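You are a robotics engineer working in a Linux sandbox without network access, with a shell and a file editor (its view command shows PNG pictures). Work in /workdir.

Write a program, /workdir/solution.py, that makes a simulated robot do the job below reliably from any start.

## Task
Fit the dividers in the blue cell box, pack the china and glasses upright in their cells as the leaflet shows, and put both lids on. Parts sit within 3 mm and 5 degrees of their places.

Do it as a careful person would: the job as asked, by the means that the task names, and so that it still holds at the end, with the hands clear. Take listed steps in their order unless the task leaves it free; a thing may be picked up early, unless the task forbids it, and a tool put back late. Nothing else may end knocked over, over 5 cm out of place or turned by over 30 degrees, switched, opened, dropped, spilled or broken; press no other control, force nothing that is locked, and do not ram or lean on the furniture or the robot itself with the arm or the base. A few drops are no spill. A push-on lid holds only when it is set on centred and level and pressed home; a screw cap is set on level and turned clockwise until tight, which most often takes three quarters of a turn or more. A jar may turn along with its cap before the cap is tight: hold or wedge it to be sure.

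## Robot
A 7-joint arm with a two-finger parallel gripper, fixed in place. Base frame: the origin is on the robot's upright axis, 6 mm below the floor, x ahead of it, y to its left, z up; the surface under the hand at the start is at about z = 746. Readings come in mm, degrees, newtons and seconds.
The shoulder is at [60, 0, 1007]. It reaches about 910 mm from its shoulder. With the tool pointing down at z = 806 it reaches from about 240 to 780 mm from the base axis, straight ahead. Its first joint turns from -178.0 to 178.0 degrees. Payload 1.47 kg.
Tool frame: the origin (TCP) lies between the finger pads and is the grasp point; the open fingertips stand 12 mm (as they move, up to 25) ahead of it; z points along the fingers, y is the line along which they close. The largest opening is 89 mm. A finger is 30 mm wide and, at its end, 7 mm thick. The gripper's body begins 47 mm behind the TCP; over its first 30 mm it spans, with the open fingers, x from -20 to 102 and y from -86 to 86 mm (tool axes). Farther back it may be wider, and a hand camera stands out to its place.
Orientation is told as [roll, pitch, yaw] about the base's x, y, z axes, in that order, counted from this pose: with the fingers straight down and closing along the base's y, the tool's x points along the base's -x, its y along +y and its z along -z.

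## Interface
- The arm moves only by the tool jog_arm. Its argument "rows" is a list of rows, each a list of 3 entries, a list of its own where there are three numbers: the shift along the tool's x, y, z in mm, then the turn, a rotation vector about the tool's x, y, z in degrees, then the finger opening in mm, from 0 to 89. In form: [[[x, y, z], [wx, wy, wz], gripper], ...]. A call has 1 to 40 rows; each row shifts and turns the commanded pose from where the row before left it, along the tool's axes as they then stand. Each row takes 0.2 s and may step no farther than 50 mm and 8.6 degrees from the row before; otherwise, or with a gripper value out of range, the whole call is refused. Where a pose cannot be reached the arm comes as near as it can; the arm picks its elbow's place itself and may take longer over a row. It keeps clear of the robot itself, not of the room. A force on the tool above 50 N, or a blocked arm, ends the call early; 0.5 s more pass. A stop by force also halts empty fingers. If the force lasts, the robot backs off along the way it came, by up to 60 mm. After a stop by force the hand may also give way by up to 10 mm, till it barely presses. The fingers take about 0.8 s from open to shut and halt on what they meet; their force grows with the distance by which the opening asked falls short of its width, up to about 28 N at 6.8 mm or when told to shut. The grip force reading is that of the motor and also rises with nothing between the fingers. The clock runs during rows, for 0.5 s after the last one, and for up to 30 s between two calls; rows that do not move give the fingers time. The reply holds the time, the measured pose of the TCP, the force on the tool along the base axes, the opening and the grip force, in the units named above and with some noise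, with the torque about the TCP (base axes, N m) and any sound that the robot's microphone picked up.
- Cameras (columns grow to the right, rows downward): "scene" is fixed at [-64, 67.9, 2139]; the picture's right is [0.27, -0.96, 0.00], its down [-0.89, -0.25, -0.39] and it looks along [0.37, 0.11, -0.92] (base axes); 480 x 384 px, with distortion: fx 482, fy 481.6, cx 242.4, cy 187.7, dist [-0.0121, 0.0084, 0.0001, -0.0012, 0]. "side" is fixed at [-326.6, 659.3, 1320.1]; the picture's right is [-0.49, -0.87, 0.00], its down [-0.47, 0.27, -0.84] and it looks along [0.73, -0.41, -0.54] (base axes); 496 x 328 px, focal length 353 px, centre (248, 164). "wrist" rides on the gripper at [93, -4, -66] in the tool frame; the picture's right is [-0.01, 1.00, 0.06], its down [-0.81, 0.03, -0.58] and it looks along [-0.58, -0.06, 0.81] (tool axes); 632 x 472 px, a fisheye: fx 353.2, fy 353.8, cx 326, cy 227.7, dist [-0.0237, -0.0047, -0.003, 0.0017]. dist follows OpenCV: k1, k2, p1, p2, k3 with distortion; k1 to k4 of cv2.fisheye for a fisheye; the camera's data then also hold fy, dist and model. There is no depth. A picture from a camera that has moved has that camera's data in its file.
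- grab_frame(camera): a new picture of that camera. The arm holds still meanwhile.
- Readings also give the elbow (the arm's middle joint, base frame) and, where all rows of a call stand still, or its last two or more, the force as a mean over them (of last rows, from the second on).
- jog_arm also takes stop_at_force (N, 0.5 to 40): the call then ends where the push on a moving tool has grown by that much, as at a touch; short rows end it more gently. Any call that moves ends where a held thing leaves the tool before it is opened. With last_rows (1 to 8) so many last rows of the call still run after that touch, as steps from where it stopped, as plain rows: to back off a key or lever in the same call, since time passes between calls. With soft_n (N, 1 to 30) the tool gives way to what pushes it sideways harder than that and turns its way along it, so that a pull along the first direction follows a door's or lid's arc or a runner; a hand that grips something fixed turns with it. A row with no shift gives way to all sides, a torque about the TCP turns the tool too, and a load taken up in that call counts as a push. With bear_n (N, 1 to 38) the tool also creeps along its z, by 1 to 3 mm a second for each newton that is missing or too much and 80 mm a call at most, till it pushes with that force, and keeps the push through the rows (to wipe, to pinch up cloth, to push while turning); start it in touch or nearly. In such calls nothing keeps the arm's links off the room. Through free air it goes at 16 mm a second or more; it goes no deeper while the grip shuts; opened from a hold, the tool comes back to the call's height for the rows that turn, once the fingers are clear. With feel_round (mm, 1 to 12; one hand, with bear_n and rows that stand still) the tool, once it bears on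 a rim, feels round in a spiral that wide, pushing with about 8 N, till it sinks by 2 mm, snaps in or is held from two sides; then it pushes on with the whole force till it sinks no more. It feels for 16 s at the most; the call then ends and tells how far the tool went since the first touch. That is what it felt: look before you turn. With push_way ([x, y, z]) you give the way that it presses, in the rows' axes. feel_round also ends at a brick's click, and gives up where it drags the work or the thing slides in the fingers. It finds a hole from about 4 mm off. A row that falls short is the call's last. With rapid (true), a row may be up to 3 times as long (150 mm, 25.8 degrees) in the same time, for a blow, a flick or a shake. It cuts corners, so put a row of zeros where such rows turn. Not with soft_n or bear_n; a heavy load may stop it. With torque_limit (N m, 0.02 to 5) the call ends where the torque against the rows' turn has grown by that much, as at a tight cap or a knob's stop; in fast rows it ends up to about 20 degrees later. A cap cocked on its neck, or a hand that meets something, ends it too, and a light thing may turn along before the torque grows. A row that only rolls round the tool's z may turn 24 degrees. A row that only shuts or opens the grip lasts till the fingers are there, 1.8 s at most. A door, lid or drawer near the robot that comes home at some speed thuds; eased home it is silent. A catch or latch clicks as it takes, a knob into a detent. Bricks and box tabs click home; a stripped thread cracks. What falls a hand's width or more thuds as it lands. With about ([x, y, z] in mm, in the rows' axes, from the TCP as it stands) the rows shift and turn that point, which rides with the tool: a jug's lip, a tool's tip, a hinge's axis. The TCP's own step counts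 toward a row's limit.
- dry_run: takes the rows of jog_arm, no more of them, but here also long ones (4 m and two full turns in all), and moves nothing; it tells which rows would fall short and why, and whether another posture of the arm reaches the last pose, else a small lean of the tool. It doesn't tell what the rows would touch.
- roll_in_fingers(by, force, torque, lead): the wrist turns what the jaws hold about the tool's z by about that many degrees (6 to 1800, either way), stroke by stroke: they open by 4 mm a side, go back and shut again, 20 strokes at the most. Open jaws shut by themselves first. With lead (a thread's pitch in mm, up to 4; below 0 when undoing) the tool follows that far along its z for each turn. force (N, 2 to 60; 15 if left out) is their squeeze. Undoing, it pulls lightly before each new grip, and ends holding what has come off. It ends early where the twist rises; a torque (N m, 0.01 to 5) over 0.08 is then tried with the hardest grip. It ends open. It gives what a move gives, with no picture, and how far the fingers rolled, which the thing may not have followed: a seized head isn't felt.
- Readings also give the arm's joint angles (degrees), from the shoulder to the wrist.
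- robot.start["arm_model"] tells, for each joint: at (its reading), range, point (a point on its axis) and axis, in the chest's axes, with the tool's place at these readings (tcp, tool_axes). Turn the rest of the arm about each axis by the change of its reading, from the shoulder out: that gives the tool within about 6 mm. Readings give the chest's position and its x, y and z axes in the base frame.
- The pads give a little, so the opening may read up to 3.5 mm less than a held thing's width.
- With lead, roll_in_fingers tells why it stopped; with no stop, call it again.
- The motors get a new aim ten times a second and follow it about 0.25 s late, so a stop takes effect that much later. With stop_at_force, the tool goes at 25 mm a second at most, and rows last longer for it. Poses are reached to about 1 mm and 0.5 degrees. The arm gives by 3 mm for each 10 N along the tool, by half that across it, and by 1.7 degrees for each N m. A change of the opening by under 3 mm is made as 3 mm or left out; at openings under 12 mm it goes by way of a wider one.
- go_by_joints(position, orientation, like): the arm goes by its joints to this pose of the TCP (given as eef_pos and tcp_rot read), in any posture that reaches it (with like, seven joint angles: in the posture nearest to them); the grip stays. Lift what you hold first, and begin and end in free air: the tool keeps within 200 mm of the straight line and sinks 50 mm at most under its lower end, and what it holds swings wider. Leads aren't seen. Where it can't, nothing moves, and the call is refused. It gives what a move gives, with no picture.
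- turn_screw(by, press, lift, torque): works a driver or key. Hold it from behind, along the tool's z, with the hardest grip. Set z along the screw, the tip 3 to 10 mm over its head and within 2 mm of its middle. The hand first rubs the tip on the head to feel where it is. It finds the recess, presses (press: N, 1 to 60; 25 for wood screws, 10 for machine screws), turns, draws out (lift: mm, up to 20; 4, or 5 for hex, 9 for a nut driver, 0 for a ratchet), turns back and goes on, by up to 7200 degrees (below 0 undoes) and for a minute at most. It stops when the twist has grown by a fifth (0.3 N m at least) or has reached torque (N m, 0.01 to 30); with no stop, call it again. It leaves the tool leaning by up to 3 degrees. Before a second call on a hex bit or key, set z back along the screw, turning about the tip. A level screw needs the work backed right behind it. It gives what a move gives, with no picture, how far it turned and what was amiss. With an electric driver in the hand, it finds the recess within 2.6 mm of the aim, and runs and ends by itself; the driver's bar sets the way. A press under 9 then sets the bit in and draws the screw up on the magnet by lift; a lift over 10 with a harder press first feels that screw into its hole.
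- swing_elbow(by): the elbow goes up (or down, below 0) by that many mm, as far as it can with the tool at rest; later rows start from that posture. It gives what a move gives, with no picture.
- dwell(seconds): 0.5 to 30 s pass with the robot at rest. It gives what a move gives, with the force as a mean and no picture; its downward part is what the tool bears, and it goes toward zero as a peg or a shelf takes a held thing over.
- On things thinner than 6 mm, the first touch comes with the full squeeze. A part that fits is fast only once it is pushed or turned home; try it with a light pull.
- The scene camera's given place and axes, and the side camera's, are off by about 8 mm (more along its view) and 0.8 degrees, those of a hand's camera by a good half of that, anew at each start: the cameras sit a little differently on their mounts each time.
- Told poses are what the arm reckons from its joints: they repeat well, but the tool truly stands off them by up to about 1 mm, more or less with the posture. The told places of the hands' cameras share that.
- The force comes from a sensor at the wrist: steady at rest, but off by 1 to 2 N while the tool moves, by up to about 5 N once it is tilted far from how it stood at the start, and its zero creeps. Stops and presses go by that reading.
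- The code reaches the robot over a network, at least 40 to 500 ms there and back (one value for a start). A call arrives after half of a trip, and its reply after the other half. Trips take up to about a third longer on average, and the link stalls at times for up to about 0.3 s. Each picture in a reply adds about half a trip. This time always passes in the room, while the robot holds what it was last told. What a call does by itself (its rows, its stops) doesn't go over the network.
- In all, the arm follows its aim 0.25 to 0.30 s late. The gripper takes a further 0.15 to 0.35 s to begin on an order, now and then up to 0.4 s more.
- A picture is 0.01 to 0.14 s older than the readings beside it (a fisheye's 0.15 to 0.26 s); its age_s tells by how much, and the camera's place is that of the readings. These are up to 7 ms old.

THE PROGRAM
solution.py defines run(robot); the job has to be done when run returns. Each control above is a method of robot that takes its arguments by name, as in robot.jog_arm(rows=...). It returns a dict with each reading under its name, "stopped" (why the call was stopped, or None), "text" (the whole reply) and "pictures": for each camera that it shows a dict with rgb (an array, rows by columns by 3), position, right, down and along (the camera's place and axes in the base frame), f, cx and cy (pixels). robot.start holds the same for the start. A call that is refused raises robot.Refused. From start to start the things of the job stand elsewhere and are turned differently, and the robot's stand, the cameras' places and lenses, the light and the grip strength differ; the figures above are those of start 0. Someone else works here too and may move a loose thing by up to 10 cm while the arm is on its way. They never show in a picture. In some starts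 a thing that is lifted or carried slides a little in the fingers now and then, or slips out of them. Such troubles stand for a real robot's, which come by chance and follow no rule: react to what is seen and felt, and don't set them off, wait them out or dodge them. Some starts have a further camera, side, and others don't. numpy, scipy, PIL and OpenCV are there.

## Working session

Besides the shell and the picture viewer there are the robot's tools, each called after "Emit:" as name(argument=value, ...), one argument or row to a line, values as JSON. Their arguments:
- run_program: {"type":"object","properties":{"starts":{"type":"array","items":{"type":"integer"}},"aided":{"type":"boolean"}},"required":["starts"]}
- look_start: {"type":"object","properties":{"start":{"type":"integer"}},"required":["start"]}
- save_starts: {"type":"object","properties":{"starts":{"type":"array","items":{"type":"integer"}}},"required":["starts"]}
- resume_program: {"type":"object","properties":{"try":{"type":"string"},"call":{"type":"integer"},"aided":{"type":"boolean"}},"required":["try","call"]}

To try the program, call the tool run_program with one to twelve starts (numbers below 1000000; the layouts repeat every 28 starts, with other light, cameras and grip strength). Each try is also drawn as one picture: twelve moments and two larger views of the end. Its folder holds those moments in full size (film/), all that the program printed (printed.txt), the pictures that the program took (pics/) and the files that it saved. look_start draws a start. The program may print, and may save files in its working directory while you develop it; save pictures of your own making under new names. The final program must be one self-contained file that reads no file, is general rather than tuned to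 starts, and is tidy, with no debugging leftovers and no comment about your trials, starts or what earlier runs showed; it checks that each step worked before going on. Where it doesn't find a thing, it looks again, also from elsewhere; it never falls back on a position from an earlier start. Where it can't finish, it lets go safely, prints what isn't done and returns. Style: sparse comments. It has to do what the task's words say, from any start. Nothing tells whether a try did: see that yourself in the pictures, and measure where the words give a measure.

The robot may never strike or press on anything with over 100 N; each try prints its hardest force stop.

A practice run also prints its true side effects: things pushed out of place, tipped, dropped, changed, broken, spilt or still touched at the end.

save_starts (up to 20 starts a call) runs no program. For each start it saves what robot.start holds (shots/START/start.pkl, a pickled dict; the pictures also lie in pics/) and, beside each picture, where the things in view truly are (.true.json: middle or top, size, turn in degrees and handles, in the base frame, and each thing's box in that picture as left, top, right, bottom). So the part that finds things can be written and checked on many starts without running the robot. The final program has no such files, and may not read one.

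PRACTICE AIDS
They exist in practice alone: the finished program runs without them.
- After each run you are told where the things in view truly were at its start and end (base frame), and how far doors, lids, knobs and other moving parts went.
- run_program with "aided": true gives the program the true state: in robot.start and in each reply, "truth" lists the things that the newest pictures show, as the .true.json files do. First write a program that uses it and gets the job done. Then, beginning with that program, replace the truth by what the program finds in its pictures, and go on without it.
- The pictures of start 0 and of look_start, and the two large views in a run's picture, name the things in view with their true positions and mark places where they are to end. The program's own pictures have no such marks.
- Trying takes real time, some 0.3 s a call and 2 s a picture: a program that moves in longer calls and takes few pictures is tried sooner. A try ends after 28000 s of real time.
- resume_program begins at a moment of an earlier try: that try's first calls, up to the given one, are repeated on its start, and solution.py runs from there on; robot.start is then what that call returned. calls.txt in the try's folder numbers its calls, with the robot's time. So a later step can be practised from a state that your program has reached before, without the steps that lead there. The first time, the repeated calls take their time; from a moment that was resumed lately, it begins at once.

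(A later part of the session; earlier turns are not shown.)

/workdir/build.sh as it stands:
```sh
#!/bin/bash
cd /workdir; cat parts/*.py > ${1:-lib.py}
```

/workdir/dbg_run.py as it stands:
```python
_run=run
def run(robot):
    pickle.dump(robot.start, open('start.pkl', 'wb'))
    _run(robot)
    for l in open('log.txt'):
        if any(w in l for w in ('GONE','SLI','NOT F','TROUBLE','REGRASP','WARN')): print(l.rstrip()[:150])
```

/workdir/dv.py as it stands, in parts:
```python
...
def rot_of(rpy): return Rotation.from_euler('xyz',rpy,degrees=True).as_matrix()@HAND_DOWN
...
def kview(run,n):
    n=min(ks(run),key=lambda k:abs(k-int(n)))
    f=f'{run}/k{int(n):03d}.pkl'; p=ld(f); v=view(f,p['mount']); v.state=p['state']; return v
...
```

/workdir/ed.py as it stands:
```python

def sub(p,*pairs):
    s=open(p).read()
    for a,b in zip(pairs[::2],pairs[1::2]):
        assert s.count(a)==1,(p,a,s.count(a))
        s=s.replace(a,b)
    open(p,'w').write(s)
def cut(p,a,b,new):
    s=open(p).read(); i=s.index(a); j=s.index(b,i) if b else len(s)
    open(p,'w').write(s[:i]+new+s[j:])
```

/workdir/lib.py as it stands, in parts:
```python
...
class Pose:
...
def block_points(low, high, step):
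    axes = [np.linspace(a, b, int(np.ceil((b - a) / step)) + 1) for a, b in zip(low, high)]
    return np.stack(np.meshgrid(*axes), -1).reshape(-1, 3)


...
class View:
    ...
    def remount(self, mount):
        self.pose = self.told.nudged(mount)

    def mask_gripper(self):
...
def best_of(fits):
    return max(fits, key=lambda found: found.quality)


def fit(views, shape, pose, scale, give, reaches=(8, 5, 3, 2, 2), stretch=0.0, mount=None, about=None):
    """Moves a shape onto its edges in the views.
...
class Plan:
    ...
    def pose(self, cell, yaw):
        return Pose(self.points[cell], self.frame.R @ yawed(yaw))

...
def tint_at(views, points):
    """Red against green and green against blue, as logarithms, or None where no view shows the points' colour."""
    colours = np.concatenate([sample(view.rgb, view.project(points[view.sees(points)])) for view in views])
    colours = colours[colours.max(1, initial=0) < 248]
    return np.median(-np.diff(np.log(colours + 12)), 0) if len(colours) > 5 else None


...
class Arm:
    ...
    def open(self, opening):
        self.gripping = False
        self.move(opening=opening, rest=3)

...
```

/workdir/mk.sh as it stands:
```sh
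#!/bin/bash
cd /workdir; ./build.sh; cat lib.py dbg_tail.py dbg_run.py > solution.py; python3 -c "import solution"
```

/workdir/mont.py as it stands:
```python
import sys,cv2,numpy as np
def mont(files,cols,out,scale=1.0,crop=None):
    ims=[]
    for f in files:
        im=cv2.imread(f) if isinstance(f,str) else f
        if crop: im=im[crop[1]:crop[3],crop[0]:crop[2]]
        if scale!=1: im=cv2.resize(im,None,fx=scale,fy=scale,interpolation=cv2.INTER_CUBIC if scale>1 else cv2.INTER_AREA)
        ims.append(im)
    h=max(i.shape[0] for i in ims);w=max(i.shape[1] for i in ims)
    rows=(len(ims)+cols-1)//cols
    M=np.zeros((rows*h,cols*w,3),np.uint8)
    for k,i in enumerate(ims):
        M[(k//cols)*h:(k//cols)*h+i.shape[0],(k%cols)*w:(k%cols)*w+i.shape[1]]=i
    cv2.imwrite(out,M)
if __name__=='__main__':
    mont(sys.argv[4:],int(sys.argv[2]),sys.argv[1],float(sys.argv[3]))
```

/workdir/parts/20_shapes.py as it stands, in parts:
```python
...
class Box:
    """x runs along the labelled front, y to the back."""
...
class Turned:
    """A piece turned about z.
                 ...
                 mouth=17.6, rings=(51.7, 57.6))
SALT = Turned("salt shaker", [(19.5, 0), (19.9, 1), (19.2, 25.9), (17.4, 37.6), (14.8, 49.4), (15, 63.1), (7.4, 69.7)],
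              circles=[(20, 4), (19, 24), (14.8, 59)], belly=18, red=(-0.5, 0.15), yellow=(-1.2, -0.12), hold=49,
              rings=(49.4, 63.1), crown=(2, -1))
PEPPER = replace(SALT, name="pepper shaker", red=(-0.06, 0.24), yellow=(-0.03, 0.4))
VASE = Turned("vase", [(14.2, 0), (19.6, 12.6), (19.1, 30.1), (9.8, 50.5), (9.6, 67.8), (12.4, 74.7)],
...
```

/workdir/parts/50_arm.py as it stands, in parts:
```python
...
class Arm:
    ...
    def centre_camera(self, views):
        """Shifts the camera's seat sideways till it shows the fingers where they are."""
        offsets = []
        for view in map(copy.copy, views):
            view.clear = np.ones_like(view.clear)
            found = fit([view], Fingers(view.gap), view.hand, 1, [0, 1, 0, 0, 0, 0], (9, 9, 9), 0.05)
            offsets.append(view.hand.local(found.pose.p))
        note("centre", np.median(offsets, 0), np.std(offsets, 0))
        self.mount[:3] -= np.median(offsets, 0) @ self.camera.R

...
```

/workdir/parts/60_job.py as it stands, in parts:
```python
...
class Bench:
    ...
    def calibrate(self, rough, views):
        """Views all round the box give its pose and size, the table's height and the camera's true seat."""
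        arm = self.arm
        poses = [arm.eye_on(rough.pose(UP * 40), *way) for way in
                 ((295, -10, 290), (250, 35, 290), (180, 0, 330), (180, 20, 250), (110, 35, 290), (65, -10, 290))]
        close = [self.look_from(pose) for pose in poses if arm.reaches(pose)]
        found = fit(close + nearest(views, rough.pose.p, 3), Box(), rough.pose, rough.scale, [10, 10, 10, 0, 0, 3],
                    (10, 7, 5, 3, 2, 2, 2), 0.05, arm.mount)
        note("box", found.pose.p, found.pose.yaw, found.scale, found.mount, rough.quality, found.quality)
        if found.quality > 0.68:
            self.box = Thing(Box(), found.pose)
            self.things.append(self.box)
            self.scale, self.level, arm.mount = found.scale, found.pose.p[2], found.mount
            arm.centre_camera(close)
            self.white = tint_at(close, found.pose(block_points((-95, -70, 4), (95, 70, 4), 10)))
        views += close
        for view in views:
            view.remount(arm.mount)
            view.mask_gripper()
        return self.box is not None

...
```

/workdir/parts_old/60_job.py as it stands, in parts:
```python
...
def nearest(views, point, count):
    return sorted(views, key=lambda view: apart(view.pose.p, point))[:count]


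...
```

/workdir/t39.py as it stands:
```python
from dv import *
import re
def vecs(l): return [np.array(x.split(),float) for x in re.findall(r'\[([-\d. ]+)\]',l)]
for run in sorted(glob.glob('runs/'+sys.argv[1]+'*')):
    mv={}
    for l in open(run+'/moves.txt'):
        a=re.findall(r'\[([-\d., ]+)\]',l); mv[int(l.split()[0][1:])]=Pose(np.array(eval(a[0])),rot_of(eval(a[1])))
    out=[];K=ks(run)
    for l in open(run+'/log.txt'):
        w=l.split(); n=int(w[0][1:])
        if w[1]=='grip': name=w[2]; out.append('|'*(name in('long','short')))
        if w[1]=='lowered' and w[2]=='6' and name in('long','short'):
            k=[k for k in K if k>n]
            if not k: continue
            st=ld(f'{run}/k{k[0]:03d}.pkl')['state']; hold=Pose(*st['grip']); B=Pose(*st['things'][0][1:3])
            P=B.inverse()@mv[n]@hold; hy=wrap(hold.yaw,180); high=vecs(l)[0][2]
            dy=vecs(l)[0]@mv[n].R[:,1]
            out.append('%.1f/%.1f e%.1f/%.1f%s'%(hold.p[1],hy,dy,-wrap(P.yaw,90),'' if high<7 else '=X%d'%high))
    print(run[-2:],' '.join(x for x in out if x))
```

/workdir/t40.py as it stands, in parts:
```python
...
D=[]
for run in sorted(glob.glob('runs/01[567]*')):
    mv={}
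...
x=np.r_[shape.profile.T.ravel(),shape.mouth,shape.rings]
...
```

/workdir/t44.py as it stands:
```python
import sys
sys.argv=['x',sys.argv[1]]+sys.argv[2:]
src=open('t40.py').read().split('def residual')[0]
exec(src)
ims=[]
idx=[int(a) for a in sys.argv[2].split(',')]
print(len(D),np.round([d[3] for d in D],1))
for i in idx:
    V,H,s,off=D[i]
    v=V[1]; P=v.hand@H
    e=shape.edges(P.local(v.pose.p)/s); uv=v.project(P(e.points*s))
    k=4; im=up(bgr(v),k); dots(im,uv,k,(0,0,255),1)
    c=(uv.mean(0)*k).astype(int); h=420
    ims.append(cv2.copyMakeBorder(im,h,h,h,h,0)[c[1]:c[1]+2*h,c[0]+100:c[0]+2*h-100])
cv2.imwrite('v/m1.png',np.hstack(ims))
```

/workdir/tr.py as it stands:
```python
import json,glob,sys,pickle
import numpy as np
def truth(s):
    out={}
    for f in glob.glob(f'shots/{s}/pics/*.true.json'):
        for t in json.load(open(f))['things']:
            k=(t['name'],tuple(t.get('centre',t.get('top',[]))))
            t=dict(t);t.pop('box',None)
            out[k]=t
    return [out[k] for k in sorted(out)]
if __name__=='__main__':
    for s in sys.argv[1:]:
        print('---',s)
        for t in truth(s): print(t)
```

```bash
cd /workdir && sed -i 's/01\[567\]\*/020*/' t40.py && python3 t44.py "salt shaker,pepper shaker" 0,5,9; python3 - <<'EOF'
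import glob,re,numpy as np,collections
from dv import *
def vecs(l): return [np.array(x.split(),float) for x in re.findall(r'\[([-\d. ]+)\]',l)]
D=collections.defaultdict(list)
for run in sorted(glob.glob('runs/020*')):
    mv={}
    for l in open(run+'/moves.txt'):
        a=re.findall(r'\[([-\d., ]+)\]',l); mv[int(l.split()[0][1:])]=Pose(np.array(eval(a[0])),rot_of(eval(a[1])))
    first=False
    for l in open(run+'/log.txt'):
        w=l.split(); n=int(w[0][1:])
        if w[1]=='grip': first=True
        if w[1]=='lowered': R=mv[n].R; low=vecs(l)[0]@R
        if w[1]=='box': bx=vecs(l)[0]
        if w[1]=='placed' and first:
            first=False; B=kview(run,n).state['things'][0][2]
            D[w[2]+w[3][:1]].append(np.r_[vecs(l)[1][0],low[0],(B@bx@R)[0],low[2]])
for k,d in D.items(): print(k,np.median(d,0),np.std(d,0))
EOF
```

```text
18 [ 0.3  0.6  0.8  1.9  1.3 -0.4  0.3  1.5 -0.5  0.4  0.   0.4 -0.6  0.4  1.   1.2  0.   1.8]
longd [-0.15  0.03  0.3  -0.45] [0.53 0.41 0.47 0.43]
shortd [-1.8   0.77  0.2  -0.3 ] [1.94 0.47 0.81 1.14]
glass[ [ 0.55  0.22 -0.06  0.15] [0.45 0.33 0.34 0.48]
eggc [ 0.7   0.14 -0.07  0.3 ] [0.58 0.35 0.3  0.28]
salts [ 1.4  -0.    0.16  0.9 ] [0.75 0.37 0.21 0.25]
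peppers [1.6  0.1  0.11 0.7 ] [0.54 0.23 0.33 0.28]
vase[ [0.   0.45 0.21 0.2 ] [0.41 0.3  0.16 0.34]
pot[ [ 0.3   0.28  0.   -0.4 ] [0.44 0.37 0.22 0.21]
potl [ 0.6   0.58  0.09 -0.3 ] [0.4  0.28 0.39 0.44]
boxl [-0.1   0.05  0.   -0.8 ] [0.65 0.27 0.06 0.28]
```

```bash
cd /workdir && cat > e1.py <<'EOF'
from ed import *
cut('parts/20_shapes.py','SALT = Turned','PEPPER =','''SALT = Turned("salt shaker", [(18, 0), (19.7, 2.7), (19, 27.3), (17.2, 38.8), (14.6, 50.5), (14.8, 64), (7.5, 70.4)],
              circles=[(20, 4), (19, 24), (14.8, 59)], belly=18, red=(-0.5, 0.15), yellow=(-1.2, -0.12), hold=50,
              rings=(50.5, 64), crown=(2, -1))
''')
sub('parts/60_job.py','''        found = fit(close + nearest(views, rough.pose.p, 3), Box(), rough.pose, rough.scale, [10, 10, 10, 0, 0, 3],
                    (10, 7, 5, 3, 2, 2, 2), 0.05, arm.mount)
''','''        found = best_of(fit(close + nearest(views, rough.pose.p, 3), Box(), rough.pose, rough.scale,
                            [10, 10, 10, 0, 0, 3], (18, 14, 10, 7, 5, 3, 2, 2, 2), 0.05, mount)
                        for mount in np.random.default_rng(0).normal(size=(16, 6)) * [3, 3, 4, 0.3, 0.3, 0.3])
''','''            arm.centre_camera(close)
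            self.white = tint_at(close, found.pose(block_points((-95, -70, 4), (95, 70, 4), 10)))
        views += close
        for view in views:
            view.remount(arm.mount)
            view.mask_gripper()
''','''            arm.centre_camera(close)
        views += close
        for view in views:
            view.remount(arm.mount)
            view.mask_gripper()
        self.white = tint_at(close, found.pose(block_points((-95, -70, 4), (95, 70, 4), 10)))
''')
sub('parts/50_arm.py','''            view.clear = np.ones_like(view.clear)
''','''            view.remount(self.mount)
            view.clear = np.ones_like(view.clear)
''')
EOF
python3 e1.py && ./mk.sh; python3 t40.py "salt shaker,pepper shaker"; python3 t39.py 020; python3 t39.py 019;  ./mv.sh 020_start85 103 130 170;  ./mv.sh 020_start88 476 486 200
```

```text
18 table [0.63 0.01 0.03 0.77] 0.74 hand [-0.15  0.26 -0.68  0.84]
66 | 0.0/0.0 e-0.4/0.2 | 0.0/0.0 e-0.6/0.1 | 0.0/0.0 e0.2/-0.1 | 0.0/0.0 e0.1/-0.3 | 0.0/0.0 e0.4/0.0
67 | 0.0/0.0 e-0.6/-0.1 | 0.0/0.0 e0.1/0.3 | 0.0/0.0 e-0.0/0.1 | 0.0/0.0 e-0.6/0.0 | 0.0/0.0 e0.3/-0.1
69 | | 0.0/0.0 e-0.7/-0.1 | 0.0/0.0 e-0.7/0.2 | | 0.0/0.0 e-0.1/-0.2 | 0.0/0.0 e-0.1/-0.1 | 0.0/0.0 e-0.4/-0.1
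82 | 0.0/0.0 e-0.5/0.1 | 0.0/0.0 e-0.9/-0.2 | 0.0/0.0 e-0.2/-0.1 | 0.0/0.0 e-0.1/0.2 | 0.0/0.0 e0.1/-0.1
84 | 0.0/0.0 e-0.1/0.2 | 0.0/0.0 e-0.3/0.0 | 0.0/0.0 e0.6/-0.2 | 0.0/0.0 e0.4/-0.4 | 0.0/0.0 e0.6/-0.1
85 | 0.0/-0.0 e-0.1/-0.2 | 0.0/0.0 e0.2/0.2=X38 0.0/0.0 e-1.0/-0.1 | 0.0/0.0 e0.6/0.0 | 0.0/-0.0 e-0.1/-0.2 | 0.0/0.0 e0.4/-0.1
86 | 0.0/0.0 e-0.2/-0.1 | 0.0/0.0 e-0.3/0.0 | 0.0/0.0 e0.0/0.2 | 0.0/0.0 e0.6/-0.0 | 0.0/0.0 e0.2/-0.1
87 | 0.0/0.0 e0.5/0.0 | 0.0/0.0 e0.2/0.3 | 0.0/0.0 e0.5/0.4=X36 0.0/0.0 e0.5/-0.2 | 0.0/0.0 e0.2/0.0 | 0.0/0.0 e0.5/0.1
88 | 0.0/0.0 e-0.5/0.2 | 0.0/0.0 e-0.7/0.0 | 0.0/0.0 e-0.1/0.1 | 0.0/0.0 e0.1/0.1 | 0.0/0.0 e0.1/-0.3
89 
36 | 0.0/0.0 e-0.8/0.1 | 0.0/0.0 e-0.1/0.1 | 0.0/0.0 e-0.0/0.3 | 0.0/0.0 e0.5/-0.0 | 0.0/0.0 e0.2/-0.1
51 | 0.0/0.0 e-0.4/-0.0 | 0.0/0.0 e-0.5/0.1 | 0.0/0.0 e0.3/-0.2 | 0.0/0.0 e-0.9/0.2 | 0.0/0.0 e0.6/-0.0
52 | 0.0/0.0 e-0.5/-0.2 | 0.0/0.0 e0.4/-0.1 | 0.0/0.0 e0.1/0.1 | 0.0/0.0 e0.4/0.1 | 0.0/0.0 e0.4/-0.0
53 | 0.0/-0.0 e-0.1/0.0 | 0.0/0.0 e-0.2/-0.3 | 0.0/0.0 e-0.4/0.3 | 0.0/0.0 e-0.5/0.2 | 0.0/0.0 e-0.6/-0.1
54 | 0.0/0.0 e-0.5/0.1 | 0.0/0.0 e-0.7/0.0 | 0.0/0.0 e0.4/0.1 | 0.0/0.0 e0.5/0.3 | 0.0/0.0 e0.1/-0.1
55 | 0.0/0.0 e0.1/-0.1 | 0.0/0.0 e0.2/0.1 | 0.0/0.0 e0.1/-0.1 | 0.0/0.0 e-0.0/0.1 | 0.0/0.0 e0.1/-0.1
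#103 t=192.3 [415.8,305.3,888.4] [-0.2,-0.1,150.4] F=[0,-0.1,-0.1] T=[0.02,0,0.0] gap=4.0 gf=26.4 q=[42,5,-1,124,0,50,70.0]  
#104 box [-1.3 -0.1 -0.2] -0.01 0.92 0.71
#105 t=194.0 [414.9,306.4,888.4] [-0.2,-0.1,149.9] F=[0,-0.1,-0.2] T=[0.02,0,0.0] gap=4.0 gf=25.6 q=[42,5,-1,124,0,50,71.0]  
#106 t=194.9 [414.9,306.3,888.4] [-0.2,-0.1,149.9] F=[-0.1,-0.2,-0.3] T=[0.04,-0.02,0.0] gap=4.0 gf=25.0 q=[42,5,-1,124,0,50,71.0]  
#107 t=198.0 [415.2,306.2,836.6] [-0.1,-0.1,150.4] F=[-0.1,0.1,0.3] T=[0,-0.02,0.01] gap=4.0 gf=25.8 q=[42,10,-1,127,0,42,70.0]  
#108 box [-0.0 0.0 0.1] 0.02 0.93 0.48
#109 t=199.4 [415.2,306.1,836.5] [-0.2,-0.1,150.4] F=[0,-0.1,0.4] T=[0.03,-0.01,0.0] gap=4.0 gf=25.5 q=[42,10,-1,127,0,42,70.0]  
#110 t=200.5 [415.1,306.1,836.4] [-0.2,-0.1,149.8] F=[-0.3,-0.1,0.0] T=[0.02,-0.05,0.0] gap=4.0 gf=25.6 q=[42,10,-1,127,0,42,70.0]  
#111 t=201.6 [413.8,306.3,837.6] [-0.2,-0.1,149.9] F=[-0.2,-0.1,0.1] T=[0.01,-0.03,0.0] gap=4.0 gf=25.5 q=[42,10,-1,128,0,42,71.0]  
#112 t=204.3 [414.1,306.4,824.7] [0,0.2,149.9] F=[0.1,0.1,0.0] T=[-0.01,0.01,0.0] gap=4.0 gf=25.9 q=[42,12,-1,128,0,40,71.0] row 10: TOUCH
#112 lowered 6 [-0.7 0.2 38.7] [0.1 0.1 0.0] True
#112 WARN high long divider 38.66
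#113 t=205.8 [414.5,306.2,836.8] [0,0.2,149.9] F=[0,-0.1,-0.2] T=[0.02,-0.01,0.0] gap=4.0 gf=25.8 q=[42,10,-1,127,0,42,71.0]  
#114 t=206.9 [415,305.8,836.9] [-0.3,-0.5,150.3] F=[-0.1,0.1,-0.2] T=[-0.02,-0.01,0.0] gap=4.0 gf=26.2 q=[41,10,-1,127,1,42,70.0]  
#115 box [0.3 0.1 -0.1] 0.11 0.93 0.47
#116 t=208.3 [415,305.8,836.9] [-0.3,-0.5,150.4] F=[0.1,0.1,-0.2] T=[-0.01,0.01,-0.01] gap=4.0 gf=25.6 q=[41,10,-1,127,1,42,70.0]  
#117 t=209.4 [415.5,306,837.0] [-0.5,0,150.4] F=[0,-0.1,-0.1] T=[0.01,-0.01,0.0] gap=4.0 gf=25.6 q=[41,10,-1,128,0,42,70.0]  
#118 t=210.6 [415.5,306,836.9] [-0.5,0,150.4] F=[-0.1,0.3,-0.1] T=[-0.03,-0.02,0.0] gap=4.0 gf=26.2 q=[41,10,-1,128,0,42,70.0]  
#119 t=216.9 [415.9,306.8,787.4] [-0.3,-0.4,150.3] F=[-0.2,-0.4,1.3] T=[0.09,0.1,0.0] gap=4.0 gf=26.0 q=[41,17,-0,129,1,34,70.0] row 28: TOUCH
#119 lowered 6 [0.7 0.7 1.5] [-0.2 -0.4 1.3] True
#120 t=219.5 [415.8,307,787.1] [0,0,150.4] F=[-0.3,-0.4,1.8] T=[0.08,0.14,0.04] gap=4.0 gf=25.6 q=[41,17,-0,128,0,35,70.0] row 10: TOUCH
#120 lowered 16.00 [0.6 0.9 1.2] [-0.3 -0.4 1.8] True
#121 t=221.0 [415.6,306.9,786.9] [0,0,150.4] F=[-0,-0.1,0.2] T=[0.03,-0.02,0.01] gap=14.0 gf=0.0 q=[41,17,-0,128,0,34,70.0]  
#122 t=222.8 [415.1,306.7,811.4] [0,0,150.4] F=[0.1,-0.1,-0.2] T=[0.02,0.01,0.0] gap=14.0 gf=0.1 q=[41,14,-0,128,0,38,70.0]  
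#123 t=224.1 [414.9,306.5,863.6] [-0.1,0,150.4] F=[-0.2,-0.4,-0.1] T=[0.06,-0.04,0.0] gap=14.0 gf=0.0 q=[41,8,-0,126,0,46,70.0]  
#124 t=228.6 [413.7,318.6,951.9] [0,0.2,-126.4] F=[0,0,-0.2] T=[0.02,-0.01,0.0] gap=88.8 gf=0.1 q=[37,2,5,117,-0,60,-12.0]  
#125 t=229.5 [413.5,318.5,951.7] [0,0.2,-126.5] F=[0.1,0.1,-0.1] T=[0,0.01,0.01] gap=88.8 gf=0.1 q=[37,2,5,117,-0,60,-11.0]  
#127 t=234.5 [351.1,292.3,938.9] [0.2,9.7,106.4] F=[0.2,0,0.0] T=[0.01,0.01,-0.01] gap=88.8 gf=0.0 q=[34,-5,15,127,-8,64,126.0]  
#128 t=235.5 [350.9,292.9,938.0] [0,10,106.4] F=[-0.1,-0.2,0.0] T=[0.06,-0.02,0.01] gap=88.8 gf=0.2 q=[34,-5,15,127,-8,64,126.0]  
#129 box [0.3 0.2 -0.2] -0.06 0.93 0.85
#129 placed long divider [0.2 0.1 1.6] [0.2 -0.1 -1.6] [0.0 -0.2 0.2] 0.86
#129 WARN correct long divider [-0.2 -0.1 1.6]
#130 t=239.4 [416.3,305.4,863.2] [-0.1,0.2,150.1] F=[-0.1,-0.2,0.0] T=[0.04,-0.01,0.0] gap=14.0 gf=0.0 q=[30,8,11,126,-2,46,72.0]  
#476 t=921.4 [366.3,328.8,859.9] [0,0.3,-137.1] F=[0.1,-0.4,0.0] T=[0.05,0.03,0.0] gap=29.6 gf=28.1 q=[37,5,10,131,-1,44,5.0]  
#477 t=924.8 [366.5,329.3,813.0] [0,0.2,-137.6] F=[0.1,-0.2,-0.1] T=[0.02,0.03,-0.01] gap=29.6 gf=27.7 q=[37,10,10,132,-3,37,7.0]  
#478 t=926.0 [366.6,329.4,813.3] [0,0.3,-137.6] F=[0.3,-0.4,-0.1] T=[0.04,0.06,-0.01] gap=29.6 gf=27.9 q=[37,10,10,132,-3,37,7.0]  
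#479 t=927.3 [365.9,328.4,813.3] [0,0.3,-137.1] F=[0.3,-0.4,-0.5] T=[0.05,0.06,-0.01] gap=29.6 gf=27.9 q=[37,10,10,133,-3,37,6.0]  
#480 t=929.8 [366.3,328.4,809.1] [0,0.3,-137.1] F=[0.3,-0.5,1.2] T=[0.06,0.03,0.0] gap=29.6 gf=27.9 q=[37,11,10,133,-3,36,6.0] row 8: TOUCH
#480 lowered 3 [0.2 -0.4 -1.1] [0.3 -0.5 1.2] True
#481 t=931.6 [366.3,328.4,809.0] [0,0.3,-137.1] F=[0,-0.6,0.4] T=[0.12,0.03,-0.01] gap=36.0 gf=0.1 q=[37,11,10,133,-3,36,6.0]  
#482 t=933.5 [366,328.7,834.2] [0,0.3,-137.1] F=[0.2,-0.5,0.5] T=[0.07,0.04,0.0] gap=36.0 gf=0.0 q=[37,8,10,132,-2,40,6.0]  
#483 t=934.7 [365.8,328.6,862.2] [0,0.3,-137.1] F=[-0.1,-0.6,0.4] T=[0.07,0,0.0] gap=36.0 gf=0.0 q=[37,4,11,131,-1,45,5.0]  
#484 t=937.5 [310.8,287.7,895.7] [0.3,19.9,-142.8] F=[0,-0.8,0.6] T=[0.09,0.03,0.03] gap=88.4 gf=0.0 q=[38,-23,14,159,1,24,14.0]  
#485 t=938.6 [311,287.9,895.7] [0.2,19.9,-142.8] F=[0.1,-1.1,0.4] T=[0.13,0.05,0.04] gap=88.4 gf=0.0 q=[38,-23,14,159,1,24,14.0]  
#486 box [0.2 0.2 0.1] -0.00 0.94 0.61
#486 placed salt shaker [5.4 0.4 3.5] [0.6 5.4 -3.5] [0.0 0.0 0.0] 0.87
#486 WARN correct salt shaker [5.3 -1.0 0.0]
```

```bash
cd /workdir && sed -i 's/hold=50,/hold=52.5,/' parts/20_shapes.py && ./mk.sh
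```

```text
(no output)
```

Emit:
run_program(
  starts=[89,90,91,93,96,98,99,100,101,102],
)

```text
start 89: the program ran to its end; ended at 1091 s after 662 calls; force stops 0; side effects: none; picture: runs/021_start89/film.png
truly, at the start (base frame, mm): long divider middle [552.0, 151.0, 759.0], turned 138.0 degrees; long divider middle [518.0, 114.0, 759.0], turned 138.0 degrees; short divider middle [535.0, 132.0, 759.0], turned 138.0 degrees; short divider middle [502.0, 95.0, 759.0], turned 138.0 degrees; short divider middle [459.0, 69.0, 753.0], turned 126.0 degrees; cordial glass middle [181.0, 448.0, 769.0], turned -58.0 degrees; cordial glass middle [113.0, 511.0, 769.0], turned 163.0 degrees; cordial glass middle [70.0, 634.0, 769.0], turned 20.0 degrees; cordial glass middle [160.0, 383.0, 769.0], turned 157.0 degrees; egg cup middle [269.0, 552.0, 763.0], turned 8.0 degrees; egg cup middle [32.0, 760.0, 763.0], turned 93.0 degrees; egg cup middle [301.0, 267.0, 763.0], turned -116.0 degrees; egg cup middle [303.0, 602.0, 763.0], turned -53.0 degrees; salt shaker middle [-83.0, 617.0, 767.0], turned -17.0 degrees; pepper shaker middle [-21.0, 533.0, 767.0], turned 38.0 degrees; posy vase middle [218.0, 710.0, 770.0], turned -104.0 degrees
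truly, at the end (base frame, mm): long divider middle [407.0, 418.0, 758.0], turned -50.0 degrees; long divider middle [365.0, 383.0, 758.0], turned -50.0 degrees; short divider middle [385.0, 400.0, 758.0], turned -140.0 degrees; short divider middle [352.0, 441.0, 758.0], turned -140.0 degrees; short divider middle [420.0, 359.0, 758.0], turned -140.0 degrees; cordial glass middle [445.0, 415.0, 774.0], turned -40.0 degrees; cordial glass middle [479.0, 373.0, 774.0], turned 171.0 degrees; cordial glass middle [376.0, 498.0, 774.0], turned -7.0 degrees; cordial glass middle [409.0, 457.0, 774.0], turned 174.0 degrees; egg cup middle [334.0, 463.0, 767.0], turned -20.0 degrees; egg cup middle [439.0, 338.0, 767.0], turned 171.0 degrees; egg cup middle [404.0, 379.0, 767.0], turned -172.0 degrees; egg cup middle [369.0, 422.0, 767.0], turned -35.0 degrees; salt shaker middle [293.0, 428.0, 772.0], turned -59.0 degrees; pepper shaker middle [327.0, 387.0, 772.0], turned 10.0 degrees; posy vase middle [362.0, 344.0, 775.0], turned -130.0 degrees
#239 GONE glass [112.2 510.5 863.7]

start 90: the program ran to its end; ended at 1292 s after 674 calls; force stops 0; side effects: none; picture: runs/021_start90/film.png
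truly, at the start (base frame, mm): long divider middle [713.0, -117.0, 770.0], turned 121.0 degrees; long divider middle [669.0, -143.0, 770.0], turned 121.0 degrees; short divider middle [691.0, -130.0, 770.0], turned 121.0 degrees; short divider middle [646.0, -157.0, 770.0], turned 121.0 degrees; short divider middle [624.0, -170.0, 770.0], turned 121.0 degrees; cordial glass middle [378.0, 274.0, 781.0], turned 28.0 degrees; cordial glass middle [389.0, 582.0, 781.0], turned -107.0 degrees; cordial glass middle [442.0, 537.0, 781.0], turned 35.0 degrees; cordial glass middle [760.0, 302.0, 781.0], turned -155.0 degrees; egg cup middle [216.0, 569.0, 774.0], turned -168.0 degrees; egg cup middle [519.0, 450.0, 774.0], turned -118.0 degrees; egg cup middle [396.0, 440.0, 774.0], turned 141.0 degrees; egg cup middle [315.0, 485.0, 774.0], turned 88.0 degrees; salt shaker middle [416.0, 325.0, 779.0], turned -117.0 degrees; pepper shaker middle [655.0, 401.0, 779.0], turned -68.0 degrees; posy vase middle [521.0, 347.0, 781.0], turned -72.0 degrees
truly, at the end (base frame, mm): long divider middle [652.0, 208.0, 769.0], turned 115.0 degrees; long divider middle [601.0, 185.0, 769.0], turned -65.0 degrees; short divider middle [626.0, 196.0, 769.0], turned -156.0 degrees; short divider middle [603.0, 247.0, 769.0], turned -156.0 degrees; short divider middle [649.0, 145.0, 769.0], turned -156.0 degrees; cordial glass middle [643.0, 296.0, 786.0], turned 10.0 degrees; cordial glass middle [689.0, 194.0, 786.0], turned 161.0 degrees; cordial glass middle [667.0, 244.0, 786.0], turned -45.0 degrees; cordial glass middle [712.0, 142.0, 786.0], turned 142.0 degrees; egg cup middle [661.0, 119.0, 779.0], turned 9.0 degrees; egg cup middle [615.0, 222.0, 779.0], turned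 -91.0 degrees; egg cup middle [592.0, 273.0, 779.0], turned 109.0 degrees; egg cup middle [638.0, 170.0, 779.0], turned -83.0 degrees; salt shaker middle [541.0, 250.0, 784.0], turned -135.0 degrees; pepper shaker middle [563.0, 198.0, 784.0], turned -85.0 degrees; posy vase middle [587.0, 148.0, 786.0], turned -93.0 degrees
#628 REGRASP box lid

start 91: the program ran to its end; ended at 1447 s after 704 calls; force stops 0; side effects: none; picture: runs/021_start91/film.png
truly, at the start (base frame, mm): long divider middle [652.0, -91.0, 775.0], turned 130.0 degrees; long divider middle [612.0, -124.0, 775.0], turned 130.0 degrees; short divider middle [632.0, -107.0, 775.0], turned 130.0 degrees; short divider middle [592.0, -140.0, 775.0], turned 130.0 degrees; short divider middle [573.0, -157.0, 775.0], turned 130.0 degrees; cordial glass middle [313.0, 436.0, 786.0], turned -144.0 degrees; cordial glass middle [236.0, 281.0, 786.0], turned -50.0 degrees; cordial glass middle [478.0, 523.0, 786.0], turned 65.0 degrees; cordial glass middle [636.0, 301.0, 786.0], turned -141.0 degrees; egg cup middle [271.0, 329.0, 779.0], turned 29.0 degrees; egg cup middle [210.0, 541.0, 779.0], turned -106.0 degrees; egg cup middle [435.0, 323.0, 779.0], turned -39.0 degrees; egg cup middle [492.0, 402.0, 779.0], turned -66.0 degrees; salt shaker middle [418.0, 622.0, 784.0], turned 67.0 degrees; pepper shaker middle [184.0, 418.0, 784.0], turned -127.0 degrees; posy vase middle [306.0, 636.0, 786.0], turned 123.0 degrees
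truly, at the end (base frame, mm): long divider middle [554.0, 191.0, 774.0], turned 178.0 degrees; long divider middle [552.0, 135.0, 774.0], turned -2.0 degrees; short divider middle [553.0, 163.0, 774.0], turned -92.0 degrees; short divider middle [609.0, 161.0, 774.0], turned -92.0 degrees; short divider middle [498.0, 165.0, 774.0], turned -92.0 degrees; cordial glass middle [527.0, 220.0, 791.0], turned -174.0 degrees; cordial glass middle [472.0, 222.0, 791.0], turned -85.0 degrees; cordial glass middle [583.0, 219.0, 791.0], turned 34.0 degrees; cordial glass middle [639.0, 217.0, 791.0], turned -154.0 degrees; egg cup middle [525.0, 165.0, 784.0], turned 103.0 degrees; egg cup middle [638.0, 160.0, 784.0], turned 128.0 degrees; egg cup middle [582.0, 163.0, 784.0], turned -41.0 degrees; egg cup middle [470.0, 168.0, 784.0], turned -22.0 degrees; salt shaker middle [468.0, 111.0, 789.0], turned 66.0 degrees; pepper shaker middle [524.0, 108.0, 789.0], turned -143.0 degrees; posy vase middle [579.0, 108.0, 791.0], turned 107.0 degrees
#68 GONE long divider [651.9 -90.4 842.1]
#304 GONE glass [635.7 300.5 828.5]

start 93: the program ran to its end; ended at 1254 s after 698 calls; force stops 0; side effects: none; picture: runs/021_start93/film.png
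truly, at the start (base frame, mm): long divider middle [566.0, -313.0, 772.0], turned 80.0 degrees; long divider middle [513.0, -304.0, 772.0], turned 80.0 degrees; short divider middle [540.0, -308.0, 772.0], turned 80.0 degrees; short divider middle [487.0, -299.0, 772.0], turned 80.0 degrees; short divider middle [460.0, -295.0, 772.0], turned 80.0 degrees; cordial glass middle [426.0, -22.0, 783.0], turned 59.0 degrees; cordial glass middle [688.0, 419.0, 783.0], turned 25.0 degrees; cordial glass middle [610.0, 298.0, 783.0], turned 23.0 degrees; cordial glass middle [453.0, 363.0, 783.0], turned -138.0 degrees; egg cup middle [784.0, 470.0, 776.0], turned 46.0 degrees; egg cup middle [710.0, 267.0, 776.0], turned -110.0 degrees; egg cup middle [480.0, 180.0, 776.0], turned -39.0 degrees; egg cup middle [415.0, 494.0, 776.0], turned -23.0 degrees; salt shaker middle [584.0, 401.0, 781.0], turned -8.0 degrees; pepper shaker middle [507.0, 495.0, 781.0], turned -160.0 degrees; posy vase middle [397.0, 243.0, 784.0], turned -120.0 degrees
truly, at the end (base frame, mm): long divider middle [619.0, 4.0, 771.0], turned -84.0 degrees; long divider middle [561.0, -2.0, 771.0], turned 96.0 degrees; short divider middle [589.0, 1.0, 771.0], turned -174.0 degrees; short divider middle [584.0, 59.0, 771.0], turned -174.0 degrees; short divider middle [596.0, -57.0, 771.0], turned -174.0 degrees; cordial glass middle [639.0, 93.0, 788.0], turned 77.0 degrees; cordial glass middle [657.0, -81.0, 788.0], turned -63.0 degrees; cordial glass middle [650.0, -23.0, 788.0], turned -50.0 degrees; cordial glass middle [644.0, 36.0, 788.0], turned 134.0 degrees; egg cup middle [598.0, -86.0, 781.0], turned -13.0 degrees; egg cup middle [593.0, -28.0, 781.0], turned -168.0 degrees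; egg cup middle [581.0, 87.0, 781.0], turned -53.0 degrees; egg cup middle [586.0, 30.0, 781.0], turned -20.0 degrees; salt shaker middle [523.0, 82.0, 786.0], turned -36.0 degrees; pepper shaker middle [529.0, 23.0, 786.0], turned 157.0 degrees; posy vase middle [535.0, -34.0, 789.0], turned -164.0 degrees
#426 REGRASP egg cup
#657 GONE box lid [726.2 -325.2 896.0]

start 96: the program ran to its end; ended at 1229 s after 689 calls; force stops 0; side effects: none; picture: runs/021_start96/film.png
truly, at the start (base frame, mm): long divider middle [670.0, 212.0, 763.0], turned 144.0 degrees; long divider middle [637.0, 167.0, 763.0], turned 144.0 degrees; short divider middle [654.0, 190.0, 763.0], turned 144.0 degrees; short divider middle [621.0, 145.0, 763.0], turned 144.0 degrees; short divider middle [604.0, 123.0, 763.0], turned 144.0 degrees; cordial glass middle [61.0, 729.0, 774.0], turned 176.0 degrees; cordial glass middle [178.0, 573.0, 774.0], turned 143.0 degrees; cordial glass middle [157.0, 475.0, 774.0], turned 58.0 degrees; cordial glass middle [218.0, 657.0, 774.0], turned 119.0 degrees; egg cup middle [64.0, 626.0, 767.0], turned 37.0 degrees; egg cup middle [337.0, 656.0, 767.0], turned -163.0 degrees; egg cup middle [439.0, 662.0, 767.0], turned 103.0 degrees; egg cup middle [301.0, 547.0, 767.0], turned 153.0 degrees; salt shaker middle [224.0, 442.0, 772.0], turned 50.0 degrees; pepper shaker middle [91.0, 521.0, 772.0], turned 152.0 degrees; posy vase middle [364.0, 311.0, 775.0], turned 156.0 degrees
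truly, at the end (base frame, mm): long divider middle [484.0, 462.0, 762.0], turned 144.0 degrees; long divider middle [449.0, 415.0, 762.0], turned 144.0 degrees; short divider middle [467.0, 439.0, 762.0], turned -126.0 degrees; short divider middle [514.0, 403.0, 762.0], turned -126.0 degrees; short divider middle [418.0, 474.0, 762.0], turned 54.0 degrees; cordial glass middle [574.0, 433.0, 780.0], turned 89.0 degrees; cordial glass middle [527.0, 469.0, 780.0], turned 71.0 degrees; cordial glass middle [430.0, 540.0, 780.0], turned 30.0 degrees; cordial glass middle [478.0, 505.0, 780.0], turned 46.0 degrees; egg cup middle [443.0, 457.0, 772.0], turned -52.0 degrees; egg cup middle [492.0, 421.0, 772.0], turned 125.0 degrees; egg cup middle [539.0, 385.0, 772.0], turned 45.0 degrees; egg cup middle [394.0, 492.0, 772.0], turned 141.0 degrees; salt shaker middle [359.0, 444.0, 777.0], turned 37.0 degrees; pepper shaker middle [407.0, 408.0, 777.0], turned 109.0 degrees; posy vase middle [455.0, 373.0, 780.0], turned 160.0 degrees
#357 GONE egg cup [64.5 625.5 808.0]
#643 REGRASP box lid

start 98: the program ran to its end; ended at 1180 s after 697 calls; force stops 0; side effects: none; picture: runs/021_start98/film.png
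truly, at the start (base frame, mm): long divider middle [609.0, 47.0, 758.0], turned 119.0 degrees; long divider middle [563.0, 22.0, 758.0], turned 119.0 degrees; short divider middle [586.0, 35.0, 758.0], turned 119.0 degrees; short divider middle [540.0, 9.0, 758.0], turned -61.0 degrees; short divider middle [517.0, -3.0, 758.0], turned 119.0 degrees; cordial glass middle [16.0, 616.0, 769.0], turned -179.0 degrees; cordial glass middle [530.0, 437.0, 769.0], turned 8.0 degrees; cordial glass middle [319.0, 397.0, 769.0], turned 36.0 degrees; cordial glass middle [382.0, 735.0, 769.0], turned -7.0 degrees; egg cup middle [289.0, 445.0, 762.0], turned 2.0 degrees; egg cup middle [307.0, 562.0, 762.0], turned 112.0 degrees; egg cup middle [172.0, 414.0, 762.0], turned -76.0 degrees; egg cup middle [214.0, 647.0, 762.0], turned 12.0 degrees; salt shaker middle [163.0, 523.0, 767.0], turned -72.0 degrees; pepper shaker middle [124.0, 637.0, 767.0], turned 60.0 degrees; posy vase middle [434.0, 572.0, 770.0], turned 137.0 degrees
truly, at the end (base frame, mm): long divider middle [494.0, 319.0, 757.0], turned -51.0 degrees; long divider middle [449.0, 284.0, 757.0], turned -51.0 degrees; short divider middle [471.0, 302.0, 757.0], turned -142.0 degrees; short divider middle [436.0, 346.0, 757.0], turned -142.0 degrees; short divider middle [507.0, 258.0, 757.0], turned -142.0 degrees; cordial glass middle [463.0, 404.0, 774.0], turned 127.0 degrees; cordial glass middle [498.0, 359.0, 774.0], turned 56.0 degrees; cordial glass middle [533.0, 314.0, 774.0], turned -75.0 degrees; cordial glass middle [568.0, 270.0, 774.0], turned -84.0 degrees; egg cup middle [454.0, 323.0, 767.0], turned -151.0 degrees; egg cup middle [488.0, 280.0, 767.0], turned -147.0 degrees; egg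 cup middle [524.0, 235.0, 767.0], turned -70.0 degrees; egg cup middle [419.0, 369.0, 767.0], turned -23.0 degrees; salt shaker middle [373.0, 334.0, 772.0], turned -107.0 degrees; pepper shaker middle [409.0, 288.0, 772.0], turned 12.0 degrees; posy vase middle [445.0, 244.0, 775.0], turned 118.0 degrees
#307 REGRASP glass
#477 SLID salt shaker [-0.2 0.1 4.8] [-0.1 -0.7 -0.0] 0.85
#560 REGRASP pot

start 99: the program ran to its end; ended at 1225 s after 694 calls; force stops 0; side effects: none; picture: runs/021_start99/film.png
truly, at the start (base frame, mm): long divider middle [619.0, 28.0, 774.0], turned 131.0 degrees; long divider middle [582.0, -4.0, 774.0], turned 131.0 degrees; short divider middle [601.0, 12.0, 774.0], turned 131.0 degrees; short divider middle [564.0, -20.0, 774.0], turned 131.0 degrees; short divider middle [545.0, -36.0, 774.0], turned 131.0 degrees; cordial glass middle [180.0, 588.0, 784.0], turned 88.0 degrees; cordial glass middle [344.0, 446.0, 784.0], turned 144.0 degrees; cordial glass middle [353.0, 217.0, 784.0], turned 136.0 degrees; cordial glass middle [213.0, 527.0, 784.0], turned -137.0 degrees; egg cup middle [473.0, 756.0, 777.0], turned -5.0 degrees; egg cup middle [183.0, 412.0, 777.0], turned -120.0 degrees; egg cup middle [146.0, 516.0, 777.0], turned -65.0 degrees; egg cup middle [272.0, 441.0, 777.0], turned 69.0 degrees; salt shaker middle [308.0, 358.0, 782.0], turned -145.0 degrees; pepper shaker middle [99.0, 667.0, 782.0], turned 42.0 degrees; posy vase middle [411.0, 632.0, 784.0], turned 29.0 degrees
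truly, at the end (base frame, mm): long divider middle [562.0, 336.0, 773.0], turned 127.0 degrees; long divider middle [519.0, 305.0, 773.0], turned -53.0 degrees; short divider middle [540.0, 321.0, 773.0], turned -143.0 degrees; short divider middle [572.0, 278.0, 773.0], turned -143.0 degrees; short divider middle [509.0, 364.0, 773.0], turned -143.0 degrees; cordial glass middle [600.0, 331.0, 789.0], turned -15.0 degrees; cordial glass middle [537.0, 416.0, 789.0], turned 130.0 degrees; cordial glass middle [631.0, 288.0, 789.0], turned 78.0 degrees; cordial glass middle [567.0, 375.0, 789.0], turned -120.0 degrees; egg cup middle [587.0, 258.0, 782.0], turned 72.0 degrees; egg cup middle [524.0, 342.0, 782.0], turned 77.0 degrees; egg cup middle [555.0, 299.0, 782.0], turned 114.0 degrees; egg cup middle [493.0, 384.0, 782.0], turned 41.0 degrees; salt shaker middle [451.0, 353.0, 787.0], turned -158.0 degrees; pepper shaker middle [483.0, 311.0, 787.0], turned 18.0 degrees; posy vase middle [514.0, 267.0, 789.0], turned 8.0 degrees
#418 REGRASP egg cup
#497 GONE pepper shaker [98.8 667.3 844.9]

start 100: the program ran to its end; ended at 1061 s after 658 calls; force stops 0; side effects: none; picture: runs/021_start100/film.png
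truly, at the start (base frame, mm): long divider middle [591.0, -342.0, 771.0], turned 89.0 degrees; long divider middle [540.0, -341.0, 771.0], turned 89.0 degrees; short divider middle [565.0, -342.0, 771.0], turned 89.0 degrees; short divider middle [514.0, -341.0, 771.0], turned 89.0 degrees; short divider middle [464.0, -330.0, 766.0], turned 86.0 degrees; cordial glass middle [683.0, 140.0, 782.0], turned 90.0 degrees; cordial glass middle [415.0, 149.0, 782.0], turned -173.0 degrees; cordial glass middle [692.0, 376.0, 782.0], turned -105.0 degrees; cordial glass middle [359.0, 400.0, 782.0], turned 0.0 degrees; egg cup middle [668.0, 214.0, 775.0], turned 66.0 degrees; egg cup middle [418.0, 67.0, 775.0], turned 114.0 degrees; egg cup middle [563.0, 243.0, 775.0], turned -23.0 degrees; egg cup middle [525.0, -164.0, 775.0], turned 63.0 degrees; salt shaker middle [393.0, 305.0, 780.0], turned 108.0 degrees; pepper shaker middle [499.0, 571.0, 780.0], turned 125.0 degrees; posy vase middle [375.0, 471.0, 782.0], turned -50.0 degrees
truly, at the end (base frame, mm): long divider middle [602.0, 30.0, 770.0], turned 101.0 degrees; long divider middle [549.0, 19.0, 770.0], turned 101.0 degrees; short divider middle [586.0, -30.0, 770.0], turned -169.0 degrees; short divider middle [565.0, 78.0, 770.0], turned -169.0 degrees; short divider middle [576.0, 24.0, 770.0], turned -169.0 degrees; cordial glass middle [635.0, 8.0, 787.0], turned 33.0 degrees; cordial glass middle [624.0, 62.0, 787.0], turned 116.0 degrees; cordial glass middle [644.0, -47.0, 787.0], turned 170.0 degrees; cordial glass middle [613.0, 116.0, 787.0], turned -40.0 degrees; egg cup middle [570.0, 51.0, 780.0], turned 10.0 degrees; egg cup middle [580.0, -3.0, 780.0], turned -16.0 degrees; egg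 cup middle [560.0, 105.0, 780.0], turned -33.0 degrees; egg cup middle [592.0, -58.0, 780.0], turned -38.0 degrees; salt shaker middle [506.0, 95.0, 785.0], turned 82.0 degrees; pepper shaker middle [516.0, 40.0, 785.0], turned 54.0 degrees; posy vase middle [527.0, -14.0, 787.0], turned -109.0 degrees
#110 WARN high long divider 35.87

start 101: the program ran to its end; ended at 1093 s after 671 calls; force stops 0; side effects: none; picture: runs/021_start101/film.png
truly, at the start (base frame, mm): long divider middle [714.0, -167.0, 760.0], turned 136.0 degrees; long divider middle [678.0, -204.0, 760.0], turned 136.0 degrees; short divider middle [696.0, -186.0, 760.0], turned 136.0 degrees; short divider middle [660.0, -222.0, 760.0], turned 136.0 degrees; short divider middle [642.0, -241.0, 760.0], turned -44.0 degrees; cordial glass middle [554.0, 334.0, 771.0], turned -106.0 degrees; cordial glass middle [326.0, 570.0, 771.0], turned -141.0 degrees; cordial glass middle [744.0, 239.0, 771.0], turned 120.0 degrees; cordial glass middle [394.0, 442.0, 771.0], turned -54.0 degrees; egg cup middle [360.0, 304.0, 764.0], turned 4.0 degrees; egg cup middle [476.0, 383.0, 764.0], turned 17.0 degrees; egg cup middle [680.0, 285.0, 764.0], turned -24.0 degrees; egg cup middle [398.0, 170.0, 764.0], turned 115.0 degrees; salt shaker middle [241.0, 399.0, 769.0], turned 108.0 degrees; pepper shaker middle [276.0, 354.0, 769.0], turned -38.0 degrees; posy vase middle [247.0, 491.0, 771.0], turned 154.0 degrees
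truly, at the end (base frame, mm): long divider middle [609.0, 134.0, 759.0], turned 132.0 degrees; long divider middle [568.0, 97.0, 759.0], turned 132.0 degrees; short divider middle [588.0, 115.0, 759.0], turned -138.0 degrees; short divider middle [626.0, 74.0, 759.0], turned -138.0 degrees; short divider middle [552.0, 157.0, 759.0], turned 42.0 degrees; cordial glass middle [612.0, 172.0, 776.0], turned -151.0 degrees; cordial glass middle [648.0, 131.0, 776.0], turned 152.0 degrees; cordial glass middle [686.0, 90.0, 776.0], turned 92.0 degrees; cordial glass middle [575.0, 214.0, 776.0], turned -84.0 degrees; egg cup middle [607.0, 94.0, 769.0], turned -130.0 degrees; egg cup middle [534.0, 178.0, 769.0], turned 20.0 degrees; egg cup middle [569.0, 136.0, 769.0], turned 37.0 degrees; egg cup middle [644.0, 52.0, 769.0], turned -4.0 degrees; salt shaker middle [491.0, 140.0, 774.0], turned 64.0 degrees; pepper shaker middle [529.0, 99.0, 774.0], turned -83.0 degrees; posy vase middle [566.0, 58.0, 776.0], turned 94.0 degrees
#217 GONE glass [326.6 568.0 814.6]

start 102: the program ran to its end; ended at 650 s after 315 calls; force stops 0; side effects: none; picture: runs/021_start102/film.png
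truly, at the start (base frame, mm): long divider middle [678.0, 99.0, 759.0], turned 144.0 degrees; long divider middle [647.0, 56.0, 759.0], turned 144.0 degrees; short divider middle [662.0, 78.0, 759.0], turned 144.0 degrees; short divider middle [632.0, 34.0, 759.0], turned 144.0 degrees; short divider middle [616.0, 13.0, 759.0], turned 144.0 degrees; cordial glass middle [636.0, 505.0, 770.0], turned 49.0 degrees; cordial glass middle [331.0, 767.0, 770.0], turned -177.0 degrees; cordial glass middle [292.0, 704.0, 770.0], turned -113.0 degrees; cordial glass middle [161.0, 551.0, 770.0], turned -170.0 degrees; egg cup middle [416.0, 677.0, 763.0], turned 151.0 degrees; egg cup middle [459.0, 192.0, 763.0], turned 113.0 degrees; egg cup middle [278.0, 455.0, 763.0], turned 11.0 degrees; egg cup middle [404.0, 512.0, 763.0], turned -165.0 degrees; salt shaker middle [372.0, 292.0, 768.0], turned -54.0 degrees; pepper shaker middle [364.0, 562.0, 768.0], turned 92.0 degrees; posy vase middle [481.0, 569.0, 771.0], turned -15.0 degrees
truly, at the end (base frame, mm): long divider middle [537.0, 397.0, 758.0], turned -53.0 degrees; long divider middle [492.0, 362.0, 758.0], turned -53.0 degrees; short divider middle [514.0, 380.0, 758.0], turned -143.0 degrees; short divider middle [480.0, 425.0, 758.0], turned -143.0 degrees; short divider middle [549.0, 334.0, 758.0], turned -143.0 degrees; cordial glass middle [578.0, 391.0, 775.0], turned -11.0 degrees; cordial glass middle [344.0, 854.0, 770.0], turned -153.0 degrees; cordial glass middle [542.0, 437.0, 775.0], turned -83.0 degrees; cordial glass middle [509.0, 483.0, 775.0], turned 161.0 degrees; egg cup middle [416.0, 677.0, 763.0], turned 151.0 degrees; egg cup middle [459.0, 192.0, 763.0], turned 113.0 degrees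; egg cup middle [278.0, 455.0, 763.0], turned 11.0 degrees; egg cup middle [404.0, 512.0, 763.0], turned -165.0 degrees; salt shaker middle [372.0, 292.0, 768.0], turned -54.0 degrees; pepper shaker middle [364.0, 562.0, 768.0], turned 92.0 degrees; posy vase middle [481.0, 569.0, 771.0], turned -15.0 degrees
Stopped: the glass cannot be gripped where it is
Not packed: glass, egg cup, egg cup, egg cup, egg cup, salt shaker, pepper shaker, vase, pot, pot lid, box lid
#303 GONE glass [330.0 764.9 814.1]
```

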